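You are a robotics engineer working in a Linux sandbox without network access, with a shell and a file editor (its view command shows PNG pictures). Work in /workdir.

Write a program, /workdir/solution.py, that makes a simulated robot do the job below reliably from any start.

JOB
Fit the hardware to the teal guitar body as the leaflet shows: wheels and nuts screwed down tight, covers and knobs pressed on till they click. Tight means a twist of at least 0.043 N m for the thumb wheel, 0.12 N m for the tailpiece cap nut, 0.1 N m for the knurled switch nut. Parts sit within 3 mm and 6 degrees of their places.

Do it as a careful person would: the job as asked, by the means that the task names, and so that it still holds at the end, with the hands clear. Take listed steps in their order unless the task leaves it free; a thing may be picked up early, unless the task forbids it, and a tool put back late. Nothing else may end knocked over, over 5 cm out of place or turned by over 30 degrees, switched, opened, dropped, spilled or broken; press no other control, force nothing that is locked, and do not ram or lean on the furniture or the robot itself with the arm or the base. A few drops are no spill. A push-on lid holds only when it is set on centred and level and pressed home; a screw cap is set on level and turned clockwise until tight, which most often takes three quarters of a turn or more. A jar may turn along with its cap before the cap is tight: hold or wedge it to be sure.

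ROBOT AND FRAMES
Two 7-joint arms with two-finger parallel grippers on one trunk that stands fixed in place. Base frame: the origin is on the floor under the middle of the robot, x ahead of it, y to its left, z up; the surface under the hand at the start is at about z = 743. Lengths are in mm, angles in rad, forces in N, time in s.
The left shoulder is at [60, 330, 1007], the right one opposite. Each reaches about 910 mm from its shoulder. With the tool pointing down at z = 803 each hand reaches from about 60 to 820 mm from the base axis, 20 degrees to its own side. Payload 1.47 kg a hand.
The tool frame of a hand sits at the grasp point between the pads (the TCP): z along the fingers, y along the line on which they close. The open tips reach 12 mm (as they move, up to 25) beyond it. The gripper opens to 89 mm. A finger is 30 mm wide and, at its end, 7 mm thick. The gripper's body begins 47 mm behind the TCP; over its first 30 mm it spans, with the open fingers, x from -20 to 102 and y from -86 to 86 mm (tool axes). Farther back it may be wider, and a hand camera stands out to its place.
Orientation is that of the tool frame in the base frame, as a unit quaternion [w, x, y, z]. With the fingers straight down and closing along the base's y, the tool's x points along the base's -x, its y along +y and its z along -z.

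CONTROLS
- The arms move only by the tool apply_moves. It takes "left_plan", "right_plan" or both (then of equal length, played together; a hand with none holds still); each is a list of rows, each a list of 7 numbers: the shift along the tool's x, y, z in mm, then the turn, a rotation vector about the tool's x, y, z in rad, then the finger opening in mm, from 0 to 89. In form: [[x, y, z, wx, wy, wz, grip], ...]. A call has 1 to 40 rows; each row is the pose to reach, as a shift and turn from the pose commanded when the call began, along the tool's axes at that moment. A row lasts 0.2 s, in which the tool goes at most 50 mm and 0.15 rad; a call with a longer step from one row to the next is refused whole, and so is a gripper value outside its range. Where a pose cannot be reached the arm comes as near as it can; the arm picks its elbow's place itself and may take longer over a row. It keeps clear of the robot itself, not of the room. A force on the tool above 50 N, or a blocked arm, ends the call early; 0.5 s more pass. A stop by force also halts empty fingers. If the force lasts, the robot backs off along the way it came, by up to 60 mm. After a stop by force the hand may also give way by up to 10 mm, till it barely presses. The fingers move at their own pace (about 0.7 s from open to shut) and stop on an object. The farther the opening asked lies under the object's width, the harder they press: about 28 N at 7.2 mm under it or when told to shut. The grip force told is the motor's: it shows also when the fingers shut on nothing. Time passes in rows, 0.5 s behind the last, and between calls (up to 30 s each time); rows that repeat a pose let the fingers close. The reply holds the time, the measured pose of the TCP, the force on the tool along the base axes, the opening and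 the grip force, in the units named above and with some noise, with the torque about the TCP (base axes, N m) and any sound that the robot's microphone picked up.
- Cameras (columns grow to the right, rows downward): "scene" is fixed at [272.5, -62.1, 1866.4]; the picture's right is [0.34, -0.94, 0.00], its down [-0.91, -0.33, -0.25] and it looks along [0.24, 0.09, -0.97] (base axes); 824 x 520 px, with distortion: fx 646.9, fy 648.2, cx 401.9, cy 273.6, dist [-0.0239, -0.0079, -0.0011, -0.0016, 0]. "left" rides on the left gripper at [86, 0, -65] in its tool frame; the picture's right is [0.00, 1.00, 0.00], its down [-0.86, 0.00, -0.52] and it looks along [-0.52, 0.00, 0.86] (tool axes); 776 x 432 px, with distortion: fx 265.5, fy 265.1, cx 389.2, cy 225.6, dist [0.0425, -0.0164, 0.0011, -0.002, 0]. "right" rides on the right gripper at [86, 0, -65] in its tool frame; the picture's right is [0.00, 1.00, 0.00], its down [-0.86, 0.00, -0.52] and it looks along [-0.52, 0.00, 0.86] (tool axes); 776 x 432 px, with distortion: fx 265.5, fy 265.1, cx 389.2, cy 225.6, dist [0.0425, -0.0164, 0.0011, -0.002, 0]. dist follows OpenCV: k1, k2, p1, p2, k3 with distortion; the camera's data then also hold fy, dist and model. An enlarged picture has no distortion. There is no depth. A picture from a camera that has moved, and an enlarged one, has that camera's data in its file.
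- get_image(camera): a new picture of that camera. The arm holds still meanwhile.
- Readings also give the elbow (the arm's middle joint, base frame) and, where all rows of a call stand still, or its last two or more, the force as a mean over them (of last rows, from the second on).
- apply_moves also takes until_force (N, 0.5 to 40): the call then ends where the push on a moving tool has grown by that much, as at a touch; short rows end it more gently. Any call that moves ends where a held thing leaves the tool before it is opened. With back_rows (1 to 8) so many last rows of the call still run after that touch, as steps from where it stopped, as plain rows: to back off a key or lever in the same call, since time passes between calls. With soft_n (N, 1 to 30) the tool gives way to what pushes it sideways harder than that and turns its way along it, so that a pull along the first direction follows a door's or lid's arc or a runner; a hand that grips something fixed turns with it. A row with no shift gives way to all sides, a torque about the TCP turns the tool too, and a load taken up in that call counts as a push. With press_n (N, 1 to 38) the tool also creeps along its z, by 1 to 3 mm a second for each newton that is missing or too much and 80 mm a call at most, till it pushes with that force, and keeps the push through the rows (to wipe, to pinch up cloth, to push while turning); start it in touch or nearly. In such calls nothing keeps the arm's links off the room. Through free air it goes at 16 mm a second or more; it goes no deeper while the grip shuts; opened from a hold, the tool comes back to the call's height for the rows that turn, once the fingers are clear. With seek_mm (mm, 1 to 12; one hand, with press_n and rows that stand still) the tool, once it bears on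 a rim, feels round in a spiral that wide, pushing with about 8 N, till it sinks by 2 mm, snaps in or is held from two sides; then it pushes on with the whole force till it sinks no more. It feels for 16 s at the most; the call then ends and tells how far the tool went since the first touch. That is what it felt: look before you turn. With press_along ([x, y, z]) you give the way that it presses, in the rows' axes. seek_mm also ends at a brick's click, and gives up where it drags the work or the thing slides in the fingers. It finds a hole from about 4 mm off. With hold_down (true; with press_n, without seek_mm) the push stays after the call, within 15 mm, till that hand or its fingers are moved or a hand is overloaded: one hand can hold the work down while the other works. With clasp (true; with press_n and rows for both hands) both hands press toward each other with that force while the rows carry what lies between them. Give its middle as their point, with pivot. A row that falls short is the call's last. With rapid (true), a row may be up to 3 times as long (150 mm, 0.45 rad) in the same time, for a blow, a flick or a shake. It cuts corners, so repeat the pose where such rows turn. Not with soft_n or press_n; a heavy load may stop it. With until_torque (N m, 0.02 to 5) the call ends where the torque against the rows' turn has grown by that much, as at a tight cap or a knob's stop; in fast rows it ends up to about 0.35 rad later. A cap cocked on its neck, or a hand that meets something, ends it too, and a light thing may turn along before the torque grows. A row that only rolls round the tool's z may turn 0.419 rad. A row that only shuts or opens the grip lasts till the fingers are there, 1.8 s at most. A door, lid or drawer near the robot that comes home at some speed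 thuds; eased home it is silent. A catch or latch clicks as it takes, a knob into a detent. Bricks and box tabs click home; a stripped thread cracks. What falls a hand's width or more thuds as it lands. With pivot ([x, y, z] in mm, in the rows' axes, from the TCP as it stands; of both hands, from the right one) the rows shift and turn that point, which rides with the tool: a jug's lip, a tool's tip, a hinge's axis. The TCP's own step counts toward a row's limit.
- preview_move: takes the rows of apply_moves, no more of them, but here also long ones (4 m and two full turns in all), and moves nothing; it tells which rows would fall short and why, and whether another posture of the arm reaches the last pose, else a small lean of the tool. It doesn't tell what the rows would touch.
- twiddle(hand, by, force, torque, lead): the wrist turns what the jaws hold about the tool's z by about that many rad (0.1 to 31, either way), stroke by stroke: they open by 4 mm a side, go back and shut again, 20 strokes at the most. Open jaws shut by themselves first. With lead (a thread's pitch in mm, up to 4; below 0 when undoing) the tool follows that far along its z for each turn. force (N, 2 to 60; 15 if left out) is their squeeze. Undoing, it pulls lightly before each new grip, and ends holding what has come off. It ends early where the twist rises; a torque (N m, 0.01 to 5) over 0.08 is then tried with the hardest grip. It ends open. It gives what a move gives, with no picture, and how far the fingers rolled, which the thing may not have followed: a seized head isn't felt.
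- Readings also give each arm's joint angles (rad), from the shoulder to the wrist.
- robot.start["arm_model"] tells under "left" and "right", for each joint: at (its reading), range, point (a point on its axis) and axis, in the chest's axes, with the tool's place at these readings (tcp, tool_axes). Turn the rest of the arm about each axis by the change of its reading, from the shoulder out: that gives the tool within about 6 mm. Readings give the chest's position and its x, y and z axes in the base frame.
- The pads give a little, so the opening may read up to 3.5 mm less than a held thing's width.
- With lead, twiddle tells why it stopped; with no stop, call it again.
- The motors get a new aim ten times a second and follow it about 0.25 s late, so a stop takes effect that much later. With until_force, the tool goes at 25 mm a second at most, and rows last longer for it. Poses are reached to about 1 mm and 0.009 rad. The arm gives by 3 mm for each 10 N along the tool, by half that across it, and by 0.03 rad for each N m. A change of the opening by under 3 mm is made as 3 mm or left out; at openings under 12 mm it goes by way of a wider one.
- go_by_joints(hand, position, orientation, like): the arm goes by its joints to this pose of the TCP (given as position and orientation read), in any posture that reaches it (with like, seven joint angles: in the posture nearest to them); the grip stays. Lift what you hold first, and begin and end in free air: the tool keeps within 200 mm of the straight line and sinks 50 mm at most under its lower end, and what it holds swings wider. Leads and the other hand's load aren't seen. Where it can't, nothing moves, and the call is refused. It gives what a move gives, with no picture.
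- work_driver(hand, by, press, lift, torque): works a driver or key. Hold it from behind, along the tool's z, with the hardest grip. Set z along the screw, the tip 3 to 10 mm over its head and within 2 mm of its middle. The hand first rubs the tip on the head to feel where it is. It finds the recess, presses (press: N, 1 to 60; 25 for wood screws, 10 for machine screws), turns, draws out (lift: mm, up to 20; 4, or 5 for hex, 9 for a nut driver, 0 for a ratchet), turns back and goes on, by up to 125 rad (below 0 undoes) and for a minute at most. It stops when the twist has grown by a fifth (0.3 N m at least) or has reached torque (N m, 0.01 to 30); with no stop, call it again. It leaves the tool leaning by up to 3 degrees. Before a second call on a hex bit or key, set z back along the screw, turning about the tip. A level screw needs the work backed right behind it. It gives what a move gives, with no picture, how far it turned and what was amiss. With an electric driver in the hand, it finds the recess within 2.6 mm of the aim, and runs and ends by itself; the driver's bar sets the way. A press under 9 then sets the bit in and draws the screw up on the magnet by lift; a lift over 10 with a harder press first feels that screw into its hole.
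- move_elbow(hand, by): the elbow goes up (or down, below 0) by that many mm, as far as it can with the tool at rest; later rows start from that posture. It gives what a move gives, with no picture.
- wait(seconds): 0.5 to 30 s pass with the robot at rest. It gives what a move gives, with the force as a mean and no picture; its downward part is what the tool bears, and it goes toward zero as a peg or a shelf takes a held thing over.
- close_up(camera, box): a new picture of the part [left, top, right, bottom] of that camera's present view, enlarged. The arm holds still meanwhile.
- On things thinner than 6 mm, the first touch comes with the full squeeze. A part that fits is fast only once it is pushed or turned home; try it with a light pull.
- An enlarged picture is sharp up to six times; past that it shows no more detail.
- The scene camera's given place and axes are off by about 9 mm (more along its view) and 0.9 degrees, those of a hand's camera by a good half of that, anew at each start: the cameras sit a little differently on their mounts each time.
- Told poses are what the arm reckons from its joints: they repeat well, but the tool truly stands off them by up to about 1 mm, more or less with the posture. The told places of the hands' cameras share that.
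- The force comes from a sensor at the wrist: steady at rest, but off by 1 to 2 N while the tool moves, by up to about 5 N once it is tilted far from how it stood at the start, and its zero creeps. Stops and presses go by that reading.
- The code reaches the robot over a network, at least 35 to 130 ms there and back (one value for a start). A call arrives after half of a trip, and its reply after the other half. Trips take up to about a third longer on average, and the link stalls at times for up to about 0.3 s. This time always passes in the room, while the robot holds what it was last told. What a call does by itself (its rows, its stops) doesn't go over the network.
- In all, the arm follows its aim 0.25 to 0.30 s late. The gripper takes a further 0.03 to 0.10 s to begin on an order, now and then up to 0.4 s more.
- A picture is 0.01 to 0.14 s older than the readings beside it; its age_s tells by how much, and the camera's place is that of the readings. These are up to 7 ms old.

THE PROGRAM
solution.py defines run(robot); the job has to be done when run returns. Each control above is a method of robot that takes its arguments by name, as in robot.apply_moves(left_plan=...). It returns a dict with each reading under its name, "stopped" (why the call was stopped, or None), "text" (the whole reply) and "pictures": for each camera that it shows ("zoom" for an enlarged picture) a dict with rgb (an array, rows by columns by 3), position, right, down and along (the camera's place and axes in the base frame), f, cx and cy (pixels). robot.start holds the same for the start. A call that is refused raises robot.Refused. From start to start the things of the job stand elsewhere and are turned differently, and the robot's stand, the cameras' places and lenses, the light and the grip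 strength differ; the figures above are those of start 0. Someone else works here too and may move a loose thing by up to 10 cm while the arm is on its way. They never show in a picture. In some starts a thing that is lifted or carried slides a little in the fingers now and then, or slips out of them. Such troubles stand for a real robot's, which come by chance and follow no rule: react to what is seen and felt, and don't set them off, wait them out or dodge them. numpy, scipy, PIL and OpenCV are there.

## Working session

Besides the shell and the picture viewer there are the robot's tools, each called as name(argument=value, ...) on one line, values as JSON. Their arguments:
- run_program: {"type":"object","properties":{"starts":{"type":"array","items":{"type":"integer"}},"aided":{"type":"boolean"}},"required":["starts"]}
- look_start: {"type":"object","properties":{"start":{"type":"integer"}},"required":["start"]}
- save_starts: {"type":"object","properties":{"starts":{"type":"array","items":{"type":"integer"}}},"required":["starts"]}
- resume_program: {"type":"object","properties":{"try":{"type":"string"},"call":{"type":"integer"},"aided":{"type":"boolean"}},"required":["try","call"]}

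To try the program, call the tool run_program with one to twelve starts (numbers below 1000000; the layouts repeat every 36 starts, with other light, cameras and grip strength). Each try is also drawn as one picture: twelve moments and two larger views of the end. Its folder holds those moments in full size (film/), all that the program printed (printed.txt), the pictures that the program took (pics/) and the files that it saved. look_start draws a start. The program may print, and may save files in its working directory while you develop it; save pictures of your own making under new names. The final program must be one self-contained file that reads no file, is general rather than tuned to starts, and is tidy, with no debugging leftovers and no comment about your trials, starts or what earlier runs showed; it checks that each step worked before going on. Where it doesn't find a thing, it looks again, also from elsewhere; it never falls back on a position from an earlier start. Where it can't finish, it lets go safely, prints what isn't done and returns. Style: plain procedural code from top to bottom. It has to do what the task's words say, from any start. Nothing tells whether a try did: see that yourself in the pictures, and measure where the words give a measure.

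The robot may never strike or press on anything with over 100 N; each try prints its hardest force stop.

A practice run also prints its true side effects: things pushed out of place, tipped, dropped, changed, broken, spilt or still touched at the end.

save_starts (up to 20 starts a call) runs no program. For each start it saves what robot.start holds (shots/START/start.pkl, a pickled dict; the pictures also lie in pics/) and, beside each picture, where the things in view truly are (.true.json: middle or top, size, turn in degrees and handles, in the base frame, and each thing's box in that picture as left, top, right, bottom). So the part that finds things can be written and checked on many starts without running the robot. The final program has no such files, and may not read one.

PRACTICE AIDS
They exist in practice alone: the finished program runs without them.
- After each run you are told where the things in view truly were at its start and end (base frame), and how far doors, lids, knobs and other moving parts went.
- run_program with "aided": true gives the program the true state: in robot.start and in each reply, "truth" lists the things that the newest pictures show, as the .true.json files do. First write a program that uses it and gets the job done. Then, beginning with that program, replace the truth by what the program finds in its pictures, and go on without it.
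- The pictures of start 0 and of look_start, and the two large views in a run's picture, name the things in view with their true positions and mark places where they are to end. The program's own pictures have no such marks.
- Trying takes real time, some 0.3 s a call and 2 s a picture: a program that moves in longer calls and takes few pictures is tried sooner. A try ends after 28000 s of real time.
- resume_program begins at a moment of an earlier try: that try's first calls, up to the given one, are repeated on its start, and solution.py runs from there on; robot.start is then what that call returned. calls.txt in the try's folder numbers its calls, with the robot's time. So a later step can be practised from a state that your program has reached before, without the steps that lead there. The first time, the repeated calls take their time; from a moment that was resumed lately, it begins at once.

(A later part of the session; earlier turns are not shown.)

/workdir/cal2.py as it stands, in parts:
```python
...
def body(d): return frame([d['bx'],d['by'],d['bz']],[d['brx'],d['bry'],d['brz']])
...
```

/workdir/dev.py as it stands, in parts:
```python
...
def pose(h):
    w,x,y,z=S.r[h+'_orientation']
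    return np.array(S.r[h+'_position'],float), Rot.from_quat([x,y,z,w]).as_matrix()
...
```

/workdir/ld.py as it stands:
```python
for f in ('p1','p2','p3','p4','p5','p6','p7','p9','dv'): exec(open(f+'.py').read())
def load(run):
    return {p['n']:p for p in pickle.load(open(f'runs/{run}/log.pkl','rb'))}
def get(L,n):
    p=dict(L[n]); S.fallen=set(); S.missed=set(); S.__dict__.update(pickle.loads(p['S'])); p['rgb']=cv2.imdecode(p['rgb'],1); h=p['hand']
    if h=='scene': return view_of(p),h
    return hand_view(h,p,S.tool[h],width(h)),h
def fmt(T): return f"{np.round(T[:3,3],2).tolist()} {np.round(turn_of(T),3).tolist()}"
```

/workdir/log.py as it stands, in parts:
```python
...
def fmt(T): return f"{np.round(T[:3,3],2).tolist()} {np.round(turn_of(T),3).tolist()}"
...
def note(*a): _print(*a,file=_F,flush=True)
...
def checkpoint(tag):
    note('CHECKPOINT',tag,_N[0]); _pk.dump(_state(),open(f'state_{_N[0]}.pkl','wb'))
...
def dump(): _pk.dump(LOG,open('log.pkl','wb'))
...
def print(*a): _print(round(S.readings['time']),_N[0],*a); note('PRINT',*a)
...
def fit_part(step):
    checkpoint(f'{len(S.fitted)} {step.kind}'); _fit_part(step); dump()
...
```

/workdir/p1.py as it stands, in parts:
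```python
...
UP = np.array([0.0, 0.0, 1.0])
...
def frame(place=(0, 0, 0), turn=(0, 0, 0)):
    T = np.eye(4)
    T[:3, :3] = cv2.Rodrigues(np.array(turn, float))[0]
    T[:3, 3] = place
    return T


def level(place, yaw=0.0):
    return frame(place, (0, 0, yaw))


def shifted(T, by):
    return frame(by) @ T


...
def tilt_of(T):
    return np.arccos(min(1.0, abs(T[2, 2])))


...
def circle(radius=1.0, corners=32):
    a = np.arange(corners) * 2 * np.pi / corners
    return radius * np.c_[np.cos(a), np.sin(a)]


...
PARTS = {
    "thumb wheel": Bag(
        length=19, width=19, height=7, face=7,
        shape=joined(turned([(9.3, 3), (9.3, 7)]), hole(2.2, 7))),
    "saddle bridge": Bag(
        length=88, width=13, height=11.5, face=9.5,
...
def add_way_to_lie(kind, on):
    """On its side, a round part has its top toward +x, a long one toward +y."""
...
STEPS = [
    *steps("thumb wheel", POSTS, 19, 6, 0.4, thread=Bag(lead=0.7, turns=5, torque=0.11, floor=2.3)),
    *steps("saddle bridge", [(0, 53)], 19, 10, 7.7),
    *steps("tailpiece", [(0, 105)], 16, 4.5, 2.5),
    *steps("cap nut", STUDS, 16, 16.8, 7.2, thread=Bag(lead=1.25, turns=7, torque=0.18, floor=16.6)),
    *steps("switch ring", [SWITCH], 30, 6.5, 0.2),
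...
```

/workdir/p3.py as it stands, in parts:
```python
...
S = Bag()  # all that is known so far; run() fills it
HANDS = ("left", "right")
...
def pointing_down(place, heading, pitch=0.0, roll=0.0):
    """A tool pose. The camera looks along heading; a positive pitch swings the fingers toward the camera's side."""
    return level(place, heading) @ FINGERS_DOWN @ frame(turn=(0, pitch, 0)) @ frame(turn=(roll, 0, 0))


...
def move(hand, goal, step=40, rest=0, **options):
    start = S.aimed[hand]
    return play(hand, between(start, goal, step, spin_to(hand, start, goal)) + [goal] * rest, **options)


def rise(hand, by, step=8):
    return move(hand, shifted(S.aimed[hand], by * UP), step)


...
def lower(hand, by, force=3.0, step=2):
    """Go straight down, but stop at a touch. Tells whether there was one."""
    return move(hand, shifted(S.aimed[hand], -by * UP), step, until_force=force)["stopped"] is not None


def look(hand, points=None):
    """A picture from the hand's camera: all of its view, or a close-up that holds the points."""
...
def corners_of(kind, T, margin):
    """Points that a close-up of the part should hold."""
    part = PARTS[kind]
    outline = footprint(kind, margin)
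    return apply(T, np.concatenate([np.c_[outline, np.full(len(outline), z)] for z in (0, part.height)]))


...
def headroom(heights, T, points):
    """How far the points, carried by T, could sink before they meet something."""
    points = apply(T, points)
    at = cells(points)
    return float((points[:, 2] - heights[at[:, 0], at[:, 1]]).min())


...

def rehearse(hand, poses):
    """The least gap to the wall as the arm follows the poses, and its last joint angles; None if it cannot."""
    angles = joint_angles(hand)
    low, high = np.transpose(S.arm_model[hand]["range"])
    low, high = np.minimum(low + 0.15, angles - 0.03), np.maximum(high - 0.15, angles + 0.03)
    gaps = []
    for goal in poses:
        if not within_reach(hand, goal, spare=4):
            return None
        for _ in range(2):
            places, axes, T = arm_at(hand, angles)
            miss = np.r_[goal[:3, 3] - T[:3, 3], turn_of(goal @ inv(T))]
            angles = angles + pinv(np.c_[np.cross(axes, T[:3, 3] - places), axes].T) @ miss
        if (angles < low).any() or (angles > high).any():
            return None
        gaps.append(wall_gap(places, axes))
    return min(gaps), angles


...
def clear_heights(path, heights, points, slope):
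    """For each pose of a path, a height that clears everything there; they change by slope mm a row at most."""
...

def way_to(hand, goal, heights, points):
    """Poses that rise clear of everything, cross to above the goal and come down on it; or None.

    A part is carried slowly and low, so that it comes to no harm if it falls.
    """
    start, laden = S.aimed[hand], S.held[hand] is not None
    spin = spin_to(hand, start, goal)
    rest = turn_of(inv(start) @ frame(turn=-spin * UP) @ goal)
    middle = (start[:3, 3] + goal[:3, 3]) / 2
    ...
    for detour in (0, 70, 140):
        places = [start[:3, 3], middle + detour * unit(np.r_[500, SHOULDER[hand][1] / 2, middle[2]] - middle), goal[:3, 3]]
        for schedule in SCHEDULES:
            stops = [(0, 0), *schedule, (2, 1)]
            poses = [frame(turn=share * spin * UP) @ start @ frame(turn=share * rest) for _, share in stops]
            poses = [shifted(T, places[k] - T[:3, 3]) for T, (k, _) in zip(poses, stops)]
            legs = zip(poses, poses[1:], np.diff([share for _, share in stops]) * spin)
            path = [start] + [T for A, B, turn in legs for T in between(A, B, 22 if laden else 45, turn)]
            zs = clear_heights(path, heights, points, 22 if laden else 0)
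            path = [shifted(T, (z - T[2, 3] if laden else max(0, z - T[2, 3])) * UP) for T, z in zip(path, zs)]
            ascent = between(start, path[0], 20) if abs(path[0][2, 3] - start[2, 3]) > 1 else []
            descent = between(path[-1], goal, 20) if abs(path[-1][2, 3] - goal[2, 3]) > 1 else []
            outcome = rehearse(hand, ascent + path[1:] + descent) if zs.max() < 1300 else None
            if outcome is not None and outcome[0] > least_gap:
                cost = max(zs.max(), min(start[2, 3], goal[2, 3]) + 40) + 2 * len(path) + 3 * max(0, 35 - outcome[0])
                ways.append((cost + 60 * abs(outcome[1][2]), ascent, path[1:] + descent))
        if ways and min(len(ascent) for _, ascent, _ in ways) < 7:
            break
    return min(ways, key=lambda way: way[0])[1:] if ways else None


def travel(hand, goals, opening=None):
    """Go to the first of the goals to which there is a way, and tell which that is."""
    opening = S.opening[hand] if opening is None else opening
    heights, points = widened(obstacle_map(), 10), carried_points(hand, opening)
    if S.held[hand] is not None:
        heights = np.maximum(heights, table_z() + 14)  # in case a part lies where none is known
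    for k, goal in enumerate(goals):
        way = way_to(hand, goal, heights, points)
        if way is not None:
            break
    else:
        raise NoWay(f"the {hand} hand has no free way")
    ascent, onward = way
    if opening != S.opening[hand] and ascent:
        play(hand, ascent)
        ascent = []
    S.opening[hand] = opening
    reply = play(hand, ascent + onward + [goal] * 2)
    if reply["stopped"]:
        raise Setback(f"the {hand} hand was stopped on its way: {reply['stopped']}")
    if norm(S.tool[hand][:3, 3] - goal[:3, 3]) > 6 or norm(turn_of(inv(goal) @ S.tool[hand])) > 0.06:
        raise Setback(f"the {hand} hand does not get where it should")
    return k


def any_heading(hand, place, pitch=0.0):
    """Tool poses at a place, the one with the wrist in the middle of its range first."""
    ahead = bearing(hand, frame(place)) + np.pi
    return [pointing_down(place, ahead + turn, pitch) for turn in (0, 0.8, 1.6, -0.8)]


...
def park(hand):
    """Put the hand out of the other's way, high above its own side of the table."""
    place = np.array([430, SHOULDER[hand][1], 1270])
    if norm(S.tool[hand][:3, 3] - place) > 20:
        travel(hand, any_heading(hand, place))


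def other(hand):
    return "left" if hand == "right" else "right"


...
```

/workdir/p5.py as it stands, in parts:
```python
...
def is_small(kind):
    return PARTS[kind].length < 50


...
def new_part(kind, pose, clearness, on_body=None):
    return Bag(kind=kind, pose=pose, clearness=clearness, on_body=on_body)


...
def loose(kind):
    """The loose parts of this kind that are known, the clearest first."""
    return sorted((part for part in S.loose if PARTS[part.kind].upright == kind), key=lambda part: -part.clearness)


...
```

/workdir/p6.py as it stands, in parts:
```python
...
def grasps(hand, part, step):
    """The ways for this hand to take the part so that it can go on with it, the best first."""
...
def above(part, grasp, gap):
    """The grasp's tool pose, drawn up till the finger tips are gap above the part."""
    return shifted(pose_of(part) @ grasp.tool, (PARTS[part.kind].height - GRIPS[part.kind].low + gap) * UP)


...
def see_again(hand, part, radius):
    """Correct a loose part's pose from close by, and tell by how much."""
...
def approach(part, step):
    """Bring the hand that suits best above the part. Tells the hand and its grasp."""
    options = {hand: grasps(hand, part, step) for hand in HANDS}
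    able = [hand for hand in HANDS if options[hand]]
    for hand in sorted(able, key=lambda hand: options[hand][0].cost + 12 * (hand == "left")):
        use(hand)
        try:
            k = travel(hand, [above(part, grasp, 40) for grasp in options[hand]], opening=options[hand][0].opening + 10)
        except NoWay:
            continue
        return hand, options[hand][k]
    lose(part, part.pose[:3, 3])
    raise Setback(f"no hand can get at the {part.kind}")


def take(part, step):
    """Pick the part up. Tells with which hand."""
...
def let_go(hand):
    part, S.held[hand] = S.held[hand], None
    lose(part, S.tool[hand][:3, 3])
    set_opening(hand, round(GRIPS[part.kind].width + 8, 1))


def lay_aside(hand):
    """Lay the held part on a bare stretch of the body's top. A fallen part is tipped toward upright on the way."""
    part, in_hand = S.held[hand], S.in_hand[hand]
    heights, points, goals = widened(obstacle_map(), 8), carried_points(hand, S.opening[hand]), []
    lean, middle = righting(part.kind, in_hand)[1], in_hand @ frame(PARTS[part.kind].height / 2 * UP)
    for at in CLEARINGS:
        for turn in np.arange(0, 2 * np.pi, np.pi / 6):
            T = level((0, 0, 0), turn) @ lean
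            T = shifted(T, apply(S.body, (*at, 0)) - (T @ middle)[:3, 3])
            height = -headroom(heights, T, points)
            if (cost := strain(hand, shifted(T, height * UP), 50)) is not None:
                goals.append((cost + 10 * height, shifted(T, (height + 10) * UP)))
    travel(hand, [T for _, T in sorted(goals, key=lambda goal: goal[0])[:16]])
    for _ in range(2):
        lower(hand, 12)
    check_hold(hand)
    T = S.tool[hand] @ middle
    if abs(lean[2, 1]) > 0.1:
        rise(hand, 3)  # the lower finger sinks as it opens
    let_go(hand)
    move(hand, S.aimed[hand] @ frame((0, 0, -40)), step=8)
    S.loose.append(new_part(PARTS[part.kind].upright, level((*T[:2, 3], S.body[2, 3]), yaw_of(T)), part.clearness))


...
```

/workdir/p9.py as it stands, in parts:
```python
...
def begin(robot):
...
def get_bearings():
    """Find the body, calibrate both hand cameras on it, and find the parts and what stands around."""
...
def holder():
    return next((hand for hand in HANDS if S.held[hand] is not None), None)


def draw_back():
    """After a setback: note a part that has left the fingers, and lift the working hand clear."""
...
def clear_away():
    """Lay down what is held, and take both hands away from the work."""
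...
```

```bash
cd /workdir && cat e14.py | head -20; cat > t16.py <<'EOF'
exec(open('ld.py').read())
import glob
run=sys.argv[1]
f=sorted(glob.glob(f'runs/{run}/state_*.pkl'),key=lambda f:int(f.split('_')[-1][:-4]))[0]
S.__dict__.update(pickle.load(open(f,'rb'))); S.fallen=set(); S.missed=set()
for part in list(S.loose):
    step=[s for s in STEPS if s.kind==part.kind][0]
    t=time.time(); o={h:grasps(h,part,step) for h in HANDS}
    print(part.kind,np.round(part.pose[:3,3]),{h:(round(g[0].cost),g[0].pitch,g[0].opening,np.round(g[0].tool[:2,3]).tolist()) if g else None for h,g in o.items()},round(time.time()-t,1))
    for way in('side','head'):
        k=f'{part.kind} on its {way}'
        if k in PARTS:
            p=new_part(k,part.pose,1); i=[x is part for x in S.loose].index(True); S.loose[i]=p
            t=time.time(); o={h:grasps(h,p,step) for h in HANDS}; S.loose[i]=part
            print('     ',way,{h:(round(g[0].cost),g[0].pitch,g[0].opening,round(g[0].turn,2)) if g else None for h,g in o.items()},round(time.time()-t,1))
EOF
python3 t16.py 027_start8
```

```text
BR=[(675,356),(382,366),(544,213),(635,209),(729,242),(634,266),(594,247),(591,282),(559,375),(636,358),(623,263),(631,236),(684,314),(643,415),(662,403),(729,229),(543,300),(403,369),(566,315),(464,299)]
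def go(robot):
    begin(robot); get_bearings()
    for p in S.loose: note(p.kind,fmt(p.pose),round(p.clearness,2))
    b=loose('saddle bridge')[0].pose; s=int(np.argmin([norm(b[:2,3]-x) for x in BR]))
    sub=[[3,4,5],[3,4,5],[6,7],[6,7]][s%4]
    for k in sub: one(k)
    clear_away()
def one(k):
    step=STEPS[k]; checkpoint(f'{k} {step.kind}'); T=None
    for attempt in range(3):
        try:
            if attempt: draw_back()
            hand=holder() or take(find(step.kind),step); S.clicks=0
            seat(hand,step); hand,T=inspect(step); tight=None
            print(k,step.kind,'seated',S.clicks,None if T is None else fmt(T))
            if T is None: T=frame((*step.at,step.home+2))
            if step.thread:
                tight=screw(hand,step,T); hand,T=inspect(step); print('  tight',tight,None if T is None else fmt(T))
            elif step.clicks and not S.clicks:
cover [ 675. -377.  739.] {'left': None, 'right': (2, 0, 49.2, [-0.0, 0.0])} 0.2
      side {'left': None, 'right': (91, 0, 28, np.float64(0.0))} 0.1
      head {'left': None, 'right': (91, 0, 49.2, np.float64(0.0))} 0.2
pickup [ 497. -395.  740.] {'left': None, 'right': (6, 0, 43, [0.0, -0.0])} 0.2
      side {'left': None, 'right': (94, 0, 37, np.float64(3.14))} 0.2
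      head {'left': None, 'right': (94, 0, 43, np.float64(3.14))} 0.2
gold knob [326. 184. 739.] {'left': (1, 0, 39, [0.0, -0.0]), 'right': (0, 0, 39, [0.0, 0.0])} 0.2
      side {'left': (37, -0.6, 37, np.float64(3.14)), 'right': (40, -0.6, 37, np.float64(3.14))} 0.1
      head {'left': (15, 0.95, 39, np.float64(3.4)), 'right': (14, 0.95, 39, np.float64(4.19))} 0.3
pickup [ 361. -414.  740.] {'left': None, 'right': (4, 0, 43, [0.0, -0.0])} 0.2
      side {'left': None, 'right': (92, 0, 37, np.float64(3.14))} 0.1
      head {'left': None, 'right': (92, 0, 43, np.float64(3.14))} 0.2
cover [675. 204. 739.] {'left': (8, 0, 49.2, [0.0, -0.0]), 'right': None} 0.2
      side {'left': (96, 0, 28, np.float64(3.14)), 'right': None} 0.2
      head {'left': (96, 0, 49.2, np.float64(3.14)), 'right': None} 0.2
tailpiece [755. 163. 739.] {'left': (33, 0, 31.9, [12.0, 0.0]), 'right': None} 0.2
      side {'left': (103, 0.15, 24, np.float64(0.0)), 'right': None} 0.1
      head {'left': (102, 0.3, 31.9, np.float64(0.0)), 'right': None} 0.2
saddle bridge [558. 374. 739.] {'left': (3, 0, 26.8, [0.0, -0.0]), 'right': None} 0.2
      side {'left': (91, 0, 25.5, np.float64(3.14)), 'right': None} 0.1
      head {'left': (91, 0, 26.8, np.float64(3.14)), 'right': None} 0.2
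black knob [683. 298. 739.] {'left': (0, 0, 39, [0.0, 0.0]), 'right': None} 0.2
      side {'left': (69, -0.3, 39, np.float64(3.14)), 'right': None} 0.1
      head {'left': (14, 0.95, 39, np.float64(3.4)), 'right': None} 0.2
black knob [377. 229. 739.] {'left': (4, 0, 39, [0.0, -0.0]), 'right': (0, 0, 39, [0.0, 0.0])} 0.2
      side {'left': (47, -0.6, 33, np.float64(3.14)), 'right': (63, -0.45, 37, np.float64(3.14))} 0.1
      head {'left': (16, 0.95, 39, np.float64(3.67)), 'right': (14, 0.95, 39, np.float64(4.19))} 0.3
switch ring [519. 228. 754.] {'left': (46, 0.3, 47.1, [-1.0, -0.0]), 'right': (24, 0.15, 47.1, [1.0, 0.0])} 0.1
gold knob [458. 350. 739.] {'left': (1, 0, 39, [0.0, 0.0]), 'right': (68, 0.45, 39, [-2.0, -4.0])} 0.2
      side {'left': (41, -0.6, 33, np.float64(3.14)), 'right': None} 0.1
      head {'left': (14, 0.95, 39, np.float64(3.67)), 'right': (14, 0.95, 39, np.float64(4.19))} 0.2
switch nut [518. 179. 752.] {'left': (47, 0.3, 33.1, [-1.0, 0.0]), 'right': (4, 0, 33.1, [0.0, 0.0])} 0.1
      side {'left': (29, -0.6, 31.1, np.float64(3.14)), 'right': (86, 0, 33.1, np.float64(3.14))} 0.1
thumb wheel [331. 298. 739.] {'left': (2, 0, 32.6, [0.0, 0.0]), 'right': (2, 0, 32.6, [0.0, 0.0])} 0.2
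      side {'left': (39, -0.6, 32.6, np.float64(3.14)), 'right': (87, 0, 32.6, np.float64(3.14))} 0.1
      head {'left': (87, 0, 32.6, np.float64(3.4)), 'right': (87, 0, 32.6, np.float64(4.19))} 0.2
cap nut [373. 271. 739.] {'left': (5, 0, 30.9, [0.0, 0.0]), 'right': (1, 0, 30.9, [0.0, 0.0])} 0.2
      side {'left': (66, -0.6, 24.9, np.float64(3.14)), 'right': (107, 0, 24.9, np.float64(3.14))} 0.1
      head {'left': (12, 0.95, 30.9, np.float64(4.19)), 'right': (9, 0.95, 30.9, np.float64(4.19))} 0.3
cap nut [396. 371. 739.] {'left': (0, 0, 30.9, [0.0, 0.0]), 'right': (46, 0.3, 30.9, [-0.0, -1.0])} 0.2
      side {'left': (64, -0.45, 30.9, np.float64(3.14)), 'right': None} 0.1
      head {'left': (9, 0.95, 30.9, np.float64(3.67)), 'right': (9, 0.95, 30.9, np.float64(4.19))} 0.2
thumb wheel [467. 224. 747.] {'left': (29, 0, 26.6, [4.0, 2.0]), 'right': (29, 0, 26.6, [4.0, 2.0])} 0.2
      side {'left': (107, 0, 32.6, np.float64(3.14)), 'right': (110, 0, 32.6, np.float64(3.14))} 0.1
      head {'left': (114, 0, 26.6, np.float64(3.67)), 'right': (114, 0, 26.6, np.float64(3.67))} 0.2
```

```bash
cd /workdir && cat > e15.py <<'EOF'
BR=[(675,356),(382,366),(544,213),(635,209),(729,242),(634,266),(594,247),(591,282),(559,375),(636,358),(623,263),(631,236),(684,314),(643,415),(662,403),(729,229),(543,300),(403,369),(566,315),(464,299)]
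def which():
    b=loose('saddle bridge')[0].pose; return int(np.argmin([norm(b[:2,3]-x) for x in BR]))
def underside_show(kind):
    step=[s for s in STEPS if s.kind==kind][0]; part=loose(kind)[0]
    hand=take(part,step); back=S.aimed[hand]; sg=1 if hand=='left' else -1
    travel(hand,[pointing_down((520,20*sg,1150),sg*np.pi/2,1.57)])
    T=S.tool[hand]@S.in_hand[hand]; o=other(hand); note('SHOW',kind,fmt(T))
    for dz in(0,40):
        g=pointing_down((T[0,3],T[1,3]-sg*(85-dz/2),T[2,3]-dz),-sg*np.pi/2,1.57-0.0)
        if dz: move(o,g,rest=2)
        else:
            travel(o,[shifted(g,(0,-sg*80,0))],opening=89); move(o,g,rest=2)
        S.shown=(kind,T); look(o,corners_of(kind,T,10))
    move(o,shifted(g,(0,-sg*100,0))); park(o)
    travel(hand,[back]); lower(hand,22); let_go(hand); rise(hand,35); S.loose.append(part)
def go(robot):
    begin(robot)
    try:
        get_bearings()
        if which()==2:
            for kind in('thumb wheel','cap nut','gold knob','cover','pickup','tailpiece','saddle bridge','switch nut'):
                try: underside_show(kind)
                except Setback as why: print(why); draw_back()
                dump()
        else:
            for step in STEPS: fit_part(step)
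            print('ALL FITTED')
    except Stuck as why: print('STUCK',why)
    clear_away()
EOF
./mk log.py e15.py
```

```text
(no output)
```

run_program(starts=[2], aided=true)

```text
start 2: the program ran to its end; ended at 459 s after 328 calls; force stops 0; side effects: gb bridge is still touched; picture: runs/028_start2/film.png
truly, at the start (base frame, mm): saddle bridge middle [544.0, 213.0, 746.0], turned 1.0 degrees; tailpiece middle [671.0, 61.0, 746.0], turned 1.0 degrees; switch ring middle [458.0, 250.0, 756.0], turned -91.0 degrees; soapbar pickup middle [304.0, -396.0, 751.0], turned -82.0 degrees; soapbar pickup middle [425.0, -379.0, 751.0], turned -85.0 degrees; knurled switch nut middle [457.0, 200.0, 756.0], turned -91.0 degrees; soapbar cover middle [737.0, 158.0, 747.0], turned -15.0 degrees; thumb wheel middle [459.0, 150.0, 743.0], turned 143.0 degrees; tailpiece cap nut middle [305.0, 239.0, 747.0], turned -106.0 degrees; soapbar cover middle [610.0, -383.0, 747.0], turned -73.0 degrees; thumb wheel middle [304.0, 320.0, 743.0], turned -26.0 degrees; tailpiece cap nut middle [526.0, 369.0, 747.0], turned 137.0 degrees; gold knob middle [354.0, 309.0, 747.0], turned 84.0 degrees; black knob middle [556.0, 318.0, 747.0], turned -167.0 degrees; gold knob middle [265.0, 192.0, 747.0], turned 171.0 degrees; black knob middle [312.0, 199.0, 747.0], turned -9.0 degrees
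truly, at the end (base frame, mm): saddle bridge middle [435.0, 300.0, 1252.0], turned -92.0 degrees; tailpiece middle [673.0, 60.0, 746.0], turned 3.0 degrees; switch ring middle [458.0, 250.0, 756.0], turned -91.0 degrees; soapbar pickup middle [436.0, -345.0, 757.0], turned -85.0 degrees; soapbar pickup middle [426.0, -379.0, 751.0], turned -85.0 degrees; knurled switch nut middle [457.0, 200.0, 756.0], turned -91.0 degrees; soapbar cover middle [737.0, 158.0, 747.0], turned -15.0 degrees; thumb wheel middle [459.0, 150.0, 743.0], turned 143.0 degrees; tailpiece cap nut middle [305.0, 239.0, 747.0], turned -106.0 degrees; soapbar cover middle [533.0, 0.0, 792.0], turned -6.0 degrees; thumb wheel middle [430.0, -329.0, 746.0], turned 53.0 degrees; tailpiece cap nut middle [428.0, 330.0, 747.0], turned 99.0 degrees; gold knob middle [354.0, 309.0, 747.0], turned 84.0 degrees; black knob middle [556.0, 318.0, 747.0], turned -167.0 degrees; gold knob middle [383.0, 79.0, 792.0], turned 79.0 degrees; black knob middle [312.0, 199.0, 747.0], turned -9.0 degrees
214 235 the left hand has no free way
242 247 the left hand has no free way
284 261 the right hand was stopped on its way: stopped in row 30 (right hand): the arm was blocked; the commanded pose is now the measured one
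310 276 the right hand was stopped on its way: stopped in row 25 (right hand): the arm was blocked (hand on something outside); the commanded pose is now the measured one
339 289 the right hand was stopped on its way: stopped in row 39 (right hand): the arm was blocked; the commanded pose is now the measured one
376 302 the left hand has no free way
393 313 the left hand has no free way
424 320 the switch nut is not where it was
434 324 the left hand does not get where it should
458 328 the left hand does not get where it should
```

```bash
cd /workdir && grep -E "SHOW|PRINT|close_up.*show" runs/028_start2/trace.txt | cut -c1-150; ./tr 028_start2 248 300 150
```

```text
226 close_up right look<see_again<take<underside_show
228 close_up right look<see_again<take<underside_show
SHOW thumb wheel [519.98, 7.34, 1151.13] [1.211, 1.206, -1.211]
PRINT the left hand has no free way
240 close_up left look<see_again<take<underside_show
242 close_up left look<see_again<take<underside_show
PRINT the left hand has no free way
253 close_up right look<see_again<take<underside_show
255 close_up right look<see_again<take<underside_show
PRINT the right hand was stopped on its way: stopped in row 30 (right hand): the arm was blocked; the commanded pose is now the measured one
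265 close_up right look<see_again<take<underside_show
268 close_up right look<see_again<take<underside_show
270 close_up right look<see_again<take<underside_show
PRINT the right hand was stopped on its way: stopped in row 25 (right hand): the arm was blocked (hand on something outside); the commanded pose is no
281 close_up right look<see_again<take<underside_show
283 close_up right look<see_again<take<underside_show
PRINT the right hand was stopped on its way: stopped in row 39 (right hand): the arm was blocked; the commanded pose is now the measured one
295 close_up left look<see_again<take<underside_show
297 close_up left look<see_again<take<underside_show
PRINT the left hand has no free way
306 close_up left look<see_again<take<underside_show
308 close_up left look<see_again<take<underside_show
PRINT the left hand has no free way
320 close_up right look<see_again<take<underside_show
PRINT the switch nut is not where it was
PRINT the left hand does not get where it should
PRINT the left hand does not get where it should
248 242.9 l pause [526.4,368.7,788.9] F [-0.4,0.3,-0.6] w 16.8 
249 252.0 l travel [429.1,330.5,1090.8] F [-0.5,0.4,-0.4] w 16.8 
250 254.8 l travel [428.0,331.3,1269.0] F [-0.4,0.5,-0.6] w 16.8 
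251 260.6 r travel [430.0,-331.0,821.2] F [0.5,0.0,0.5] w 18.4 
252 268.8 r travel [263.9,192.1,819.3] F [0.1,0.0,0.5] w 48.5 
   > approach gold knob right cost 2 pitch 0 opening 39 [264.0,191.24,739.93] [0.0,0.0,-0.0]
   > see_again gold knob change 1.63 clear 1.00 [264.08,192.86,739.88] [0.0,0.0,-0.0]
254 270.5 r settle_on [264.3,192.5,783.2] F [0.4,0.0,0.4] w 38.4 
   > see_again gold knob change 0.29 clear 1.00 [264.34,192.76,739.94] [-0.0,0.0,0.0]
256 271.6 r settle_on [264.1,192.5,781.3] F [0.5,-0.1,0.6] w 38.4 
257 273.6 r lower [264.4,193.0,768.6] F [0.3,-0.1,0.6] w 38.4 
258 274.9 r pause [264.3,192.9,768.6] F [0.3,0.0,0.6] w 24.8 
259 275.9 r pause [264.3,192.9,768.6] F [0.2,0.0,0.6] w 24.8 
260 277.3 r rise [264.5,192.8,789.0] F [-0.1,-0.1,0.3] w 24.8 
261 283.9 r travel [392.1,85.9,836.8] F [0.5,-1.1,1.8] w 24.8 the right forearm leant on something,up to 38 N | r30 the arm was blocked; the commanded
PRINT the right hand was stopped on its way: r30 the arm was blocked; the commanded pose is now the measured one
262 284.9 r pause [392.3,85.9,836.6] F [0.4,-1.2,1.7] w 24.8 the right forearm leant on something,up to 5 N
263 286.1 r travel [392.1,85.7,842.3] F [0.4,-1.0,2.1] w 24.8 the right forearm leant on something,up to 5 N
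264 292.3 r travel [633.6,-378.7,821.1] F [0.0,-0.1,0.5] w 60.0 
   > approach cover right cost 145 pitch 0.15 opening 50.2 [608.98,-382.28,739.49] [0.001,0.0,0.302]
   > see_again cover change 10.82 clear 1.00 [618.43,-379.52,740.25] [-0.012,0.014,0.303]
266 293.7 r travel [633.4,-377.4,795.2] F [0.2,-0.1,0.7] w 60.0 
267 295.5 r travel [642.1,-371.6,818.0] F [0.2,0.1,0.4] w 52.9 
   > approach cover right cost 90 pitch 0.15 opening 43.2 [618.43,-379.52,740.25] [-0.012,0.014,0.303]
   > see_again cover change 0.87 clear 1.00 [618.79,-379.26,740.07] [-0.005,0.01,0.302]
269 297.2 r settle_on [642.3,-371.9,782.3] F [0.1,-0.1,0.7] w 42.8 
   > see_again cover change 0.42 clear 1.00 [618.63,-379.21,739.82] [-0.007,0.008,0.302]
271 298.4 r settle_on [642.2,-372.1,780.3] F [0.2,0.0,0.7] w 42.8 
272 300.2 r lower [642.4,-372.3,768.1] F [0.2,0.1,0.8] w 42.8 
273 301.3 r pause [642.5,-372.3,768.4] F [0.4,0.1,0.8] w 34.9 
274 302.3 r pause [642.4,-372.2,768.4] F [0.4,0.0,1.2] w 34.9 
275 303.8 r rise [642.8,-372.1,789.0] F [0.0,0.1,0.1] w 34.9 
276 310.2 r travel [526.6,-52.9,882.7] F [0.7,-1.6,1.5] w 34.9 the right wrist leant on something,up to 58 N | r25 the arm was blocked (hand on someth
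PRINT the right hand was stopped on its way: r25 the arm was blocked (hand on something outside); the commanded pose is now the measured one
277 311.2 r pause [526.6,-53.1,882.9] F [0.4,-1.5,1.7] w 34.9 
278 312.4 r travel [526.6,-52.8,869.6] F [0.6,-1.2,1.7] w 34.9 the right wrist leant on something,up to 12 N
279 321.1 r travel [313.0,-377.9,803.3] F [0.0,0.0,0.0] w 53.2 the right wrist leant on something,up to 16 N
280 322.7 r travel [302.9,-395.3,827.0] F [0.0,-0.1,0.1] w 53.2 
   > approach pickup right cost 4 pitch 0 opening 43 [303.15,-395.46,739.74] [-0.001,0.001,0.147]
   > see_again pickup change 1.59 clear 0.99 [304.5,-395.3,740.33] [-0.0,0.002,0.145]
282 324.2 r settle_on [304.3,-395.1,792.0] F [0.1,-0.2,0.4] w 43.2 
   > see_again pickup change 0.44 clear 0.99 [304.23,-395.21,740.59] [-0.0,0.003,0.145]
284 325.4 r settle_on [304.5,-394.9,790.6] F [0.1,0.0,0.4] w 43.2 
285 327.2 r lower [304.2,-395.0,779.0] F [0.2,-0.1,0.4] w 43.2 
286 328.2 r pause [304.0,-395.0,778.9] F [0.2,-0.4,0.4] w 28.7 
287 329.2 r pause [304.0,-394.9,778.9] F [0.2,-0.3,0.4] w 28.7 
288 330.6 r rise [303.9,-394.9,799.4] F [0.4,0.1,-1.2] w 28.7 
289 339.0 r travel [411.9,-208.2,847.9] F [0.5,-1.5,0.5] w 28.7 the right wrist leant on something,up to 56 N | r39 the arm was blocked; the commanded
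PRINT the right hand was stopped on its way: r39 the arm was blocked; the commanded pose is now the measured one
290 340.0 r pause [412.1,-208.2,848.7] F [0.7,-1.6,0.5] w 28.7 the right wrist leant on something,up to 6 N
291 349.0 r travel [425.5,-300.0,834.0] F [0.1,-0.1,-1.2] w 28.7 the right wrist leant on something,up to 13 N
292 355.4 r travel [429.2,-332.4,1270.1] F [0.3,-0.2,-1.1] w 28.7 
293 361.4 l travel [428.9,330.1,791.9] F [-0.5,0.1,-0.5] w 16.8 
294 368.4 l travel [670.7,62.3,815.3] F [-0.6,0.2,-0.4] w 41.7 
   > approach tailpiece left cost 8 pitch 0 opening 31.9 [670.85,62.46,739.52] [0.001,-0.001,1.588]
   > see_again tailpiece change 2.03 clear 0.90 [671.49,60.85,740.25] [0.001,-0.001,1.591]
296 369.9 l settle_on [671.4,61.1,781.1] F [-0.5,0.1,-0.1] w 31.6 
   > see_again tailpiece change 0.86 clear 0.90 [671.26,61.47,740.03] [-0.001,0.001,1.593]
298 371.1 l settle_on [671.5,61.7,778.9] F [-0.5,0.0,-0.1] w 31.6 
299 373.1 l lower [671.0,62.1,765.5] F [-0.6,0.2,-0.3] w 31.6 
300 374.1 l pause [671.2,61.7,765.7] F [-0.6,-0.3,0.0] w 18.0 
```

```bash
cd /workdir && python3 - <<'EOF'
s=open('p3.py').read()
s=s.replace('''def rehearse(hand, poses):
    """The least gap to the wall as the arm follows the poses, and its last joint angles; None if it cannot."""
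''','''UNDER_WRIST = np.c_[np.concatenate([circle(radius, 16) for radius in (20, 45, 70, 95)]), np.full(64, -62)]


def rehearse(hand, poses, heights):
    """The least gap to the wall as the arm follows the poses, and its last joint angles; None if it cannot."""
''')
s=s.replace('''        if (angles < low).any() or (angles > high).any():
            return None
''','''        if (angles < low).any() or (angles > high).any():
            return None
        if tilt_of(goal) > 0.4 and headroom(heights, frame(places[5]), UNDER_WRIST) < 0:
            return None
''')
s=s.replace("rehearse(hand, ascent + path[1:] + descent)","rehearse(hand, ascent + path[1:] + descent + [shifted(goal, -below * UP)], heights)")
s=s.replace("def way_to(hand, goal, heights, points):","def way_to(hand, goal, heights, points, below):")
s=s.replace('''            zs = clear_heights(path, heights, points, 22 if laden else 0)
''','''            zs = np.maximum(clear_heights(path, heights, points, 22 if laden else 0), min(start[2, 3], goal[2, 3]))
''')
s=s.replace('''def travel(hand, goals, opening=None):
    """Go to the first of the goals to which there is a way, and tell which that is."""''','''def travel(hand, goals, opening=None, below=0):
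    """Go to the first of the goals to which there is a way, with room to go on that far below. Tells which it is."""''')
s=s.replace("way = way_to(hand, goal, heights, points)","way = way_to(hand, goal, heights, points, below)")
open('p3.py','w').write(s)
s=open('p6.py').read()
s=s.replace('''            k = travel(hand, [above(part, grasp, 40) for grasp in options[hand]], opening=options[hand][0].opening + 10)
''','''            k = travel(hand, [above(part, grasp, 40) for grasp in options[hand]], options[hand][0].opening + 10, below=50)
''')
s=s.replace("key=lambda goal: goal[0])[:16]])","key=lambda goal: goal[0])[:16]], below=10)")
open('p6.py','w').write(s)
EOF
grep -n "def way_to" -A32 p3.py
cat > e16.py <<'EOF'
BR=[(675,356),(382,366),(544,213),(635,209),(729,242),(634,266),(594,247),(591,282),(559,375),(636,358),(623,263),(631,236),(684,314),(643,415),(662,403),(729,229),(543,300),(403,369),(566,315),(464,299)]
def which():
    b=loose('saddle bridge')[0].pose; return int(np.argmin([norm(b[:2,3]-x) for x in BR]))
add_way_to_lie('switch nut','head'); _SH=PARTS.pop('switch nut on its head')
def truth_near(kind,xy):
    c=[t for t in _TR[0] if kind.split()[-1] in t['name']]
    return min(c,key=lambda t:norm(np.array(t['centre'][:2])-xy)) if c else None
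def show(kind,xy):
    hand=min(HANDS,key=lambda h:S.tool[h][2,3])
    travel(hand,any_heading(hand,(*xy,S.body[2,3]+75)),opening=60); look(hand); t=truth_near(kind,xy)
    note('TRUTH',t); xy=np.array(t['centre'][:2]); look(hand,corners_of(kind,level((*xy,t['foot_top_z'][0])),14))
    return t
def tip(part,step,fake):
    global see_again
    real=see_again; part.kind=fake; see_again=lambda *a:0
    try: hand=take(part,step)
    finally: see_again=real
    _lg=let_go
    def lg(h): S.released=S.tool[h]@S.in_hand[h]; _lg(h)
    globals()['let_go']=lg
    try: lay_aside(hand)
    finally: globals()['let_go']=_lg
    return S.loose[-1]
def topple(kind,twice):
    step=[s for s in STEPS if s.kind==kind][0]; part=loose(kind)[-1]
    hand,_=approach(part,step); see_again(hand,part,14)
    if kind=='switch nut': PARTS['switch nut on its head']=_SH
    try: part=tip(part,step,kind+' on its head')
    finally: PARTS.pop('switch nut on its head',None)
    t=show(kind,part.pose[:2,3]); print(kind,'tipped',t['centre'],t['tilt'],t['yaw'],t['foot_top_z'])
    if twice and 60<t['tilt']<120:
        top=S.released[:3,2]; yaw=np.arctan2(-top[1],-top[0])-(0 if is_small(kind) else np.pi/2)
        part.pose=level((*t['centre'][:2],S.body[2,3]),yaw)
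        part=tip(part,step,kind+' on its side')
        t=show(kind,part.pose[:2,3]); print(kind,'tipped again',t['centre'],t['tilt'],t['yaw'],t['foot_top_z'])
    part.pose=level((*t['centre'][:2],S.body[2,3]),np.radians(t['yaw'])); S.fallen.add(kind)
def go(robot):
    begin(robot)
    try:
        get_bearings(); checkpoint('start')
        for kind,twice in {2:[('cap nut',1),('gold knob',1),('saddle bridge',1)],3:[('cap nut',0),('black knob',1),('tailpiece',1)],4:[('switch nut',0),('gold knob',0),('pickup',1)],5:[('thumb wheel',1),('black knob',0),('cover',1)]}[which()]:
            try: topple(kind,twice)
            except Setback as why:
                print(kind,why); draw_back()
                if holder(): let_go(holder())
            dump()
        checkpoint('toppled')
    except Stuck as why: print('STUCK',why)
    clear_away()
EOF
./mk log.py e16.py
```

```text
358:def way_to(hand, goal, heights, points, below):
359-    """Poses that rise clear of everything, cross to above the goal and come down on it; or None.
360-
361-    A part is carried slowly and low, so that it comes to no harm if it falls.
362-    """
363-    start, laden = S.aimed[hand], S.held[hand] is not None
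364-    spin = spin_to(hand, start, goal)
365-    rest = turn_of(inv(start) @ frame(turn=-spin * UP) @ goal)
366-    middle = (start[:3, 3] + goal[:3, 3]) / 2
367-    least_gap = min(15, wall_gap(*arm_at(hand, joint_angles(hand))[:2]) - 3)
368-    ways = []
369-    for detour in (0, 70, 140):
370-        places = [start[:3, 3], middle + detour * unit(np.r_[500, SHOULDER[hand][1] / 2, middle[2]] - middle), goal[:3, 3]]
371-        for schedule in SCHEDULES:
372-            stops = [(0, 0), *schedule, (2, 1)]
373-            poses = [frame(turn=share * spin * UP) @ start @ frame(turn=share * rest) for _, share in stops]
374-            poses = [shifted(T, places[k] - T[:3, 3]) for T, (k, _) in zip(poses, stops)]
375-            legs = zip(poses, poses[1:], np.diff([share for _, share in stops]) * spin)
376-            path = [start] + [T for A, B, turn in legs for T in between(A, B, 22 if laden else 45, turn)]
377-            zs = np.maximum(clear_heights(path, heights, points, 22 if laden else 0), min(start[2, 3], goal[2, 3]))
378-            path = [shifted(T, (z - T[2, 3] if laden else max(0, z - T[2, 3])) * UP) for T, z in zip(path, zs)]
379-            ascent = between(start, path[0], 20) if abs(path[0][2, 3] - start[2, 3]) > 1 else []
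380-            descent = between(path[-1], goal, 20) if abs(path[-1][2, 3] - goal[2, 3]) > 1 else []
381-            outcome = rehearse(hand, ascent + path[1:] + descent + [shifted(goal, -below * UP)], heights) if zs.max() < 1300 else None
382-            if outcome is not None and outcome[0] > least_gap:
383-                cost = max(zs.max(), min(start[2, 3], goal[2, 3]) + 40) + 2 * len(path) + 3 * max(0, 35 - outcome[0])
384-                ways.append((cost + 60 * abs(outcome[1][2]), ascent, path[1:] + descent))
385-        if ways and min(len(ascent) for _, ascent, _ in ways) < 7:
386-            break
387-    return min(ways, key=lambda way: way[0])[1:] if ways else None
388-
389-
390-def travel(hand, goals, opening=None, below=0):
```

run_program(starts=[2,3,4,5], aided=true)

```text
start 2: the program ran to its end; ended at 312 s after 253 calls; force stops 0; side effects: none; picture: runs/029_start2/film.png
truly, at the start (base frame, mm): saddle bridge middle [544.0, 213.0, 746.0], turned 1.0 degrees; tailpiece middle [671.0, 61.0, 746.0], turned 1.0 degrees; switch ring middle [458.0, 250.0, 756.0], turned -91.0 degrees; soapbar pickup middle [304.0, -396.0, 751.0], turned -82.0 degrees; soapbar pickup middle [425.0, -379.0, 751.0], turned -85.0 degrees; knurled switch nut middle [457.0, 200.0, 756.0], turned -91.0 degrees; soapbar cover middle [737.0, 158.0, 747.0], turned -15.0 degrees; thumb wheel middle [459.0, 150.0, 743.0], turned 143.0 degrees; tailpiece cap nut middle [305.0, 239.0, 747.0], turned -106.0 degrees; soapbar cover middle [610.0, -383.0, 747.0], turned -73.0 degrees; thumb wheel middle [304.0, 320.0, 743.0], turned -26.0 degrees; tailpiece cap nut middle [526.0, 369.0, 747.0], turned 137.0 degrees; gold knob middle [354.0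, 309.0, 747.0], turned 84.0 degrees; black knob middle [556.0, 318.0, 747.0], turned -167.0 degrees; gold knob middle [265.0, 192.0, 747.0], turned 171.0 degrees; black knob middle [312.0, 199.0, 747.0], turned -9.0 degrees
truly, at the end (base frame, mm): saddle bridge middle [443.0, 49.0, 791.0], turned -37.0 degrees; tailpiece middle [671.0, 61.0, 746.0], turned 1.0 degrees; switch ring middle [458.0, 250.0, 756.0], turned -91.0 degrees; soapbar pickup middle [304.0, -396.0, 751.0], turned -82.0 degrees; soapbar pickup middle [425.0, -379.0, 751.0], turned -85.0 degrees; knurled switch nut middle [457.0, 200.0, 756.0], turned -91.0 degrees; soapbar cover middle [737.0, 158.0, 747.0], turned -15.0 degrees; thumb wheel middle [459.0, 150.0, 743.0], turned 143.0 degrees; tailpiece cap nut middle [305.0, 239.0, 747.0], turned -106.0 degrees; soapbar cover middle [610.0, -383.0, 747.0], turned -73.0 degrees; thumb wheel middle [304.0, 320.0, 743.0], turned -26.0 degrees; tailpiece cap nut middle [538.0, -79.0, 792.0], turned 143.0 degrees; gold knob middle [486.0, 54.0, 792.0], turned -138.0 degrees; black knob middle [556.0, 318.0, 747.0], turned -167.0 degrees; gold knob middle [265.0, 192.0, 747.0], turned 171.0 degrees; black knob middle [312.0, 199.0, 747.0], turned -9.0 degrees
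186 181 cap nut tipped [536.0, -79.0, 793.0] 88 119.0 [782.0, 805.0]
210 196 cap nut tipped again [538.0, -79.0, 792.0] 180 143.0 [785.0, 800.0]
237 213 gold knob tipped [440.0, 50.0, 797.0] 85 137.0 [780.0, 814.0]
267 230 gold knob tipped again [486.0, 54.0, 792.0] 180 -138.0 [785.0, 799.0]
308 252 saddle bridge tipped [443.0, 49.0, 791.0] 0 -37.0 [785.0, 797.0]

start 3: the program ran to its end; ended at 284 s after 235 calls; force stops 0; side effects: none; picture: runs/029_start3/film.png
truly, at the start (base frame, mm): saddle bridge middle [635.0, 209.0, 746.0], turned 9.0 degrees; tailpiece middle [656.0, 323.0, 746.0], turned -21.0 degrees; switch ring middle [577.0, 238.0, 756.0], turned -85.0 degrees; soapbar pickup middle [423.0, -389.0, 751.0], turned -81.0 degrees; soapbar pickup middle [542.0, -389.0, 751.0], turned -92.0 degrees; knurled switch nut middle [582.0, 188.0, 756.0], turned -85.0 degrees; soapbar cover middle [691.0, 209.0, 747.0], turned -12.0 degrees; thumb wheel middle [401.0, 190.0, 743.0], turned -116.0 degrees; tailpiece cap nut middle [351.0, 166.0, 747.0], turned -108.0 degrees; soapbar cover middle [766.0, -402.0, 747.0], turned -65.0 degrees; thumb wheel middle [448.0, 195.0, 743.0], turned 124.0 degrees; tailpiece cap nut middle [400.0, 242.0, 747.0], turned -99.0 degrees; gold knob middle [481.0, 306.0, 747.0], turned 147.0 degrees; black knob middle [356.0, 261.0, 747.0], turned 58.0 degrees; gold knob middle [541.0, 329.0, 747.0], turned -26.0 degrees; black knob middle [368.0, 321.0, 747.0], turned 141.0 degrees
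truly, at the end (base frame, mm): saddle bridge middle [635.0, 209.0, 746.0], turned 9.0 degrees; tailpiece middle [657.0, 323.0, 746.0], turned -21.0 degrees; switch ring middle [577.0, 238.0, 756.0], turned -85.0 degrees; soapbar pickup middle [423.0, -389.0, 751.0], turned -81.0 degrees; soapbar pickup middle [542.0, -389.0, 751.0], turned -92.0 degrees; knurled switch nut middle [582.0, 188.0, 756.0], turned -85.0 degrees; soapbar cover middle [691.0, 209.0, 747.0], turned -12.0 degrees; thumb wheel middle [401.0, 190.0, 743.0], turned -116.0 degrees; tailpiece cap nut middle [634.0, -80.0, 793.0], turned 1.0 degrees; soapbar cover middle [766.0, -402.0, 747.0], turned -65.0 degrees; thumb wheel middle [448.0, 195.0, 743.0], turned 124.0 degrees; tailpiece cap nut middle [400.0, 242.0, 747.0], turned -99.0 degrees; gold knob middle [481.0, 306.0, 747.0], turned 147.0 degrees; black knob middle [641.0, -6.0, 792.0], turned 142.0 degrees; gold knob middle [541.0, 329.0, 747.0], turned -26.0 degrees; black knob middle [368.0, 321.0, 747.0], turned 141.0 degrees
196 190 cap nut tipped [634.0, -80.0, 793.0] 90 1.0 [783.0, 803.0]
230 207 black knob tipped [645.0, -4.0, 797.0] 85 -137.0 [780.0, 814.0]
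259 222 black knob tipped again [641.0, -6.0, 792.0] 180 142.0 [785.0, 799.0]
276 232 tailpiece the fingers shut to 9.9 mm, which is not the tailpiece on its head

start 4: the program ran to its end; ended at 240 s after 220 calls; force stops 0; side effects: none; picture: runs/029_start4/film.png
truly, at the start (base frame, mm): saddle bridge middle [729.0, 242.0, 746.0], turned -158.0 degrees; tailpiece middle [446.0, 340.0, 746.0], turned 93.0 degrees; switch ring middle [571.0, 237.0, 756.0], turned -90.0 degrees; soapbar pickup middle [388.0, -395.0, 751.0], turned 126.0 degrees; soapbar pickup middle [543.0, -378.0, 751.0], turned -98.0 degrees; knurled switch nut middle [571.0, 187.0, 756.0], turned -90.0 degrees; soapbar cover middle [645.0, 373.0, 747.0], turned 1.0 degrees; thumb wheel middle [508.0, 143.0, 743.0], turned -97.0 degrees; tailpiece cap nut middle [439.0, 188.0, 747.0], turned -117.0 degrees; soapbar cover middle [673.0, -394.0, 747.0], turned -58.0 degrees; thumb wheel middle [677.0, 197.0, 743.0], turned -143.0 degrees; tailpiece cap nut middle [441.0, 381.0, 747.0], turned 47.0 degrees; gold knob middle [438.0, 291.0, 747.0], turned 130.0 degrees; black knob middle [347.0, -41.0, 747.0], turned 18.0 degrees; gold knob middle [393.0, 217.0, 747.0], turned 144.0 degrees; black knob middle [373.0, 285.0, 747.0], turned -150.0 degrees
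truly, at the end (base frame, mm): saddle bridge middle [729.0, 242.0, 746.0], turned -158.0 degrees; tailpiece middle [446.0, 340.0, 746.0], turned 93.0 degrees; switch ring middle [571.0, 236.0, 756.0], turned -90.0 degrees; soapbar pickup middle [388.0, -395.0, 751.0], turned 126.0 degrees; soapbar pickup middle [541.0, -394.0, 751.0], turned -99.0 degrees; knurled switch nut middle [545.0, 52.0, 794.0], turned -122.0 degrees; soapbar cover middle [645.0, 373.0, 747.0], turned 1.0 degrees; thumb wheel middle [508.0, 143.0, 743.0], turned -97.0 degrees; tailpiece cap nut middle [439.0, 188.0, 747.0], turned -117.0 degrees; soapbar cover middle [673.0, -394.0, 747.0], turned -58.0 degrees; thumb wheel middle [677.0, 197.0, 743.0], turned -143.0 degrees; tailpiece cap nut middle [441.0, 381.0, 747.0], turned 47.0 degrees; gold knob middle [438.0, 291.0, 747.0], turned 130.0 degrees; black knob middle [347.0, -41.0, 747.0], turned 18.0 degrees; gold knob middle [632.0, -80.0, 797.0], turned 178.0 degrees; black knob middle [373.0, 285.0, 747.0], turned -150.0 degrees
193 192 switch nut tipped [545.0, 52.0, 794.0] 90 -122.0 [781.0, 807.0]
222 209 gold knob tipped [632.0, -80.0, 797.0] 85 178.0 [780.0, 814.0]
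235 218 pickup the pickup on its head did not come up
236 219 the pickup on its head has slipped out of the fingers

start 5: the program ran to its end; ended at 272 s after 224 calls; force stops 0; side effects: none; picture: runs/029_start5/film.png
truly, at the start (base frame, mm): saddle bridge middle [634.0, 266.0, 746.0], turned -27.0 degrees; tailpiece middle [521.0, 404.0, 746.0], turned -24.0 degrees; switch ring middle [561.0, 286.0, 756.0], turned -89.0 degrees; soapbar pickup middle [425.0, -328.0, 751.0], turned 76.0 degrees; soapbar pickup middle [531.0, -331.0, 751.0], turned -91.0 degrees; knurled switch nut middle [562.0, 236.0, 756.0], turned -89.0 degrees; soapbar cover middle [749.0, 257.0, 747.0], turned 132.0 degrees; thumb wheel middle [390.0, 226.0, 743.0], turned -127.0 degrees; tailpiece cap nut middle [677.0, 345.0, 747.0], turned -37.0 degrees; soapbar cover middle [642.0, -339.0, 747.0], turned -117.0 degrees; thumb wheel middle [379.0, 267.0, 743.0], turned 22.0 degrees; tailpiece cap nut middle [772.0, 178.0, 747.0], turned 39.0 degrees; gold knob middle [429.0, 285.0, 747.0], turned 22.0 degrees; black knob middle [446.0, 360.0, 747.0], turned 63.0 degrees; gold knob middle [374.0, 345.0, 747.0], turned -156.0 degrees; black knob middle [652.0, 411.0, 747.0], turned -122.0 degrees
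truly, at the end (base frame, mm): saddle bridge middle [634.0, 266.0, 746.0], turned -27.0 degrees; tailpiece middle [521.0, 404.0, 746.0], turned -24.0 degrees; switch ring middle [561.0, 286.0, 756.0], turned -89.0 degrees; soapbar pickup middle [425.0, -328.0, 751.0], turned 76.0 degrees; soapbar pickup middle [531.0, -331.0, 751.0], turned -91.0 degrees; knurled switch nut middle [562.0, 236.0, 756.0], turned -89.0 degrees; soapbar cover middle [636.0, -39.0, 792.0], turned 90.0 degrees; thumb wheel middle [644.0, 49.0, 788.0], turned -172.0 degrees; tailpiece cap nut middle [677.0, 345.0, 747.0], turned -37.0 degrees; soapbar cover middle [642.0, -339.0, 747.0], turned -117.0 degrees; thumb wheel middle [379.0, 267.0, 743.0], turned 22.0 degrees; tailpiece cap nut middle [772.0, 178.0, 747.0], turned 39.0 degrees; gold knob middle [429.0, 285.0, 747.0], turned 22.0 degrees; black knob middle [446.0, 360.0, 747.0], turned 63.0 degrees; gold knob middle [374.0, 345.0, 747.0], turned -156.0 degrees; black knob middle [542.0, 98.0, 797.0], turned -90.0 degrees
205 187 thumb wheel tipped [644.0, 49.0, 788.0] 0 -172.0 [785.0, 792.0]
238 205 black knob tipped [542.0, 98.0, 797.0] 90 -90.0 [780.0, 815.0]
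267 223 cover tipped [636.0, -39.0, 792.0] 0 90.0 [785.0, 799.0]
```

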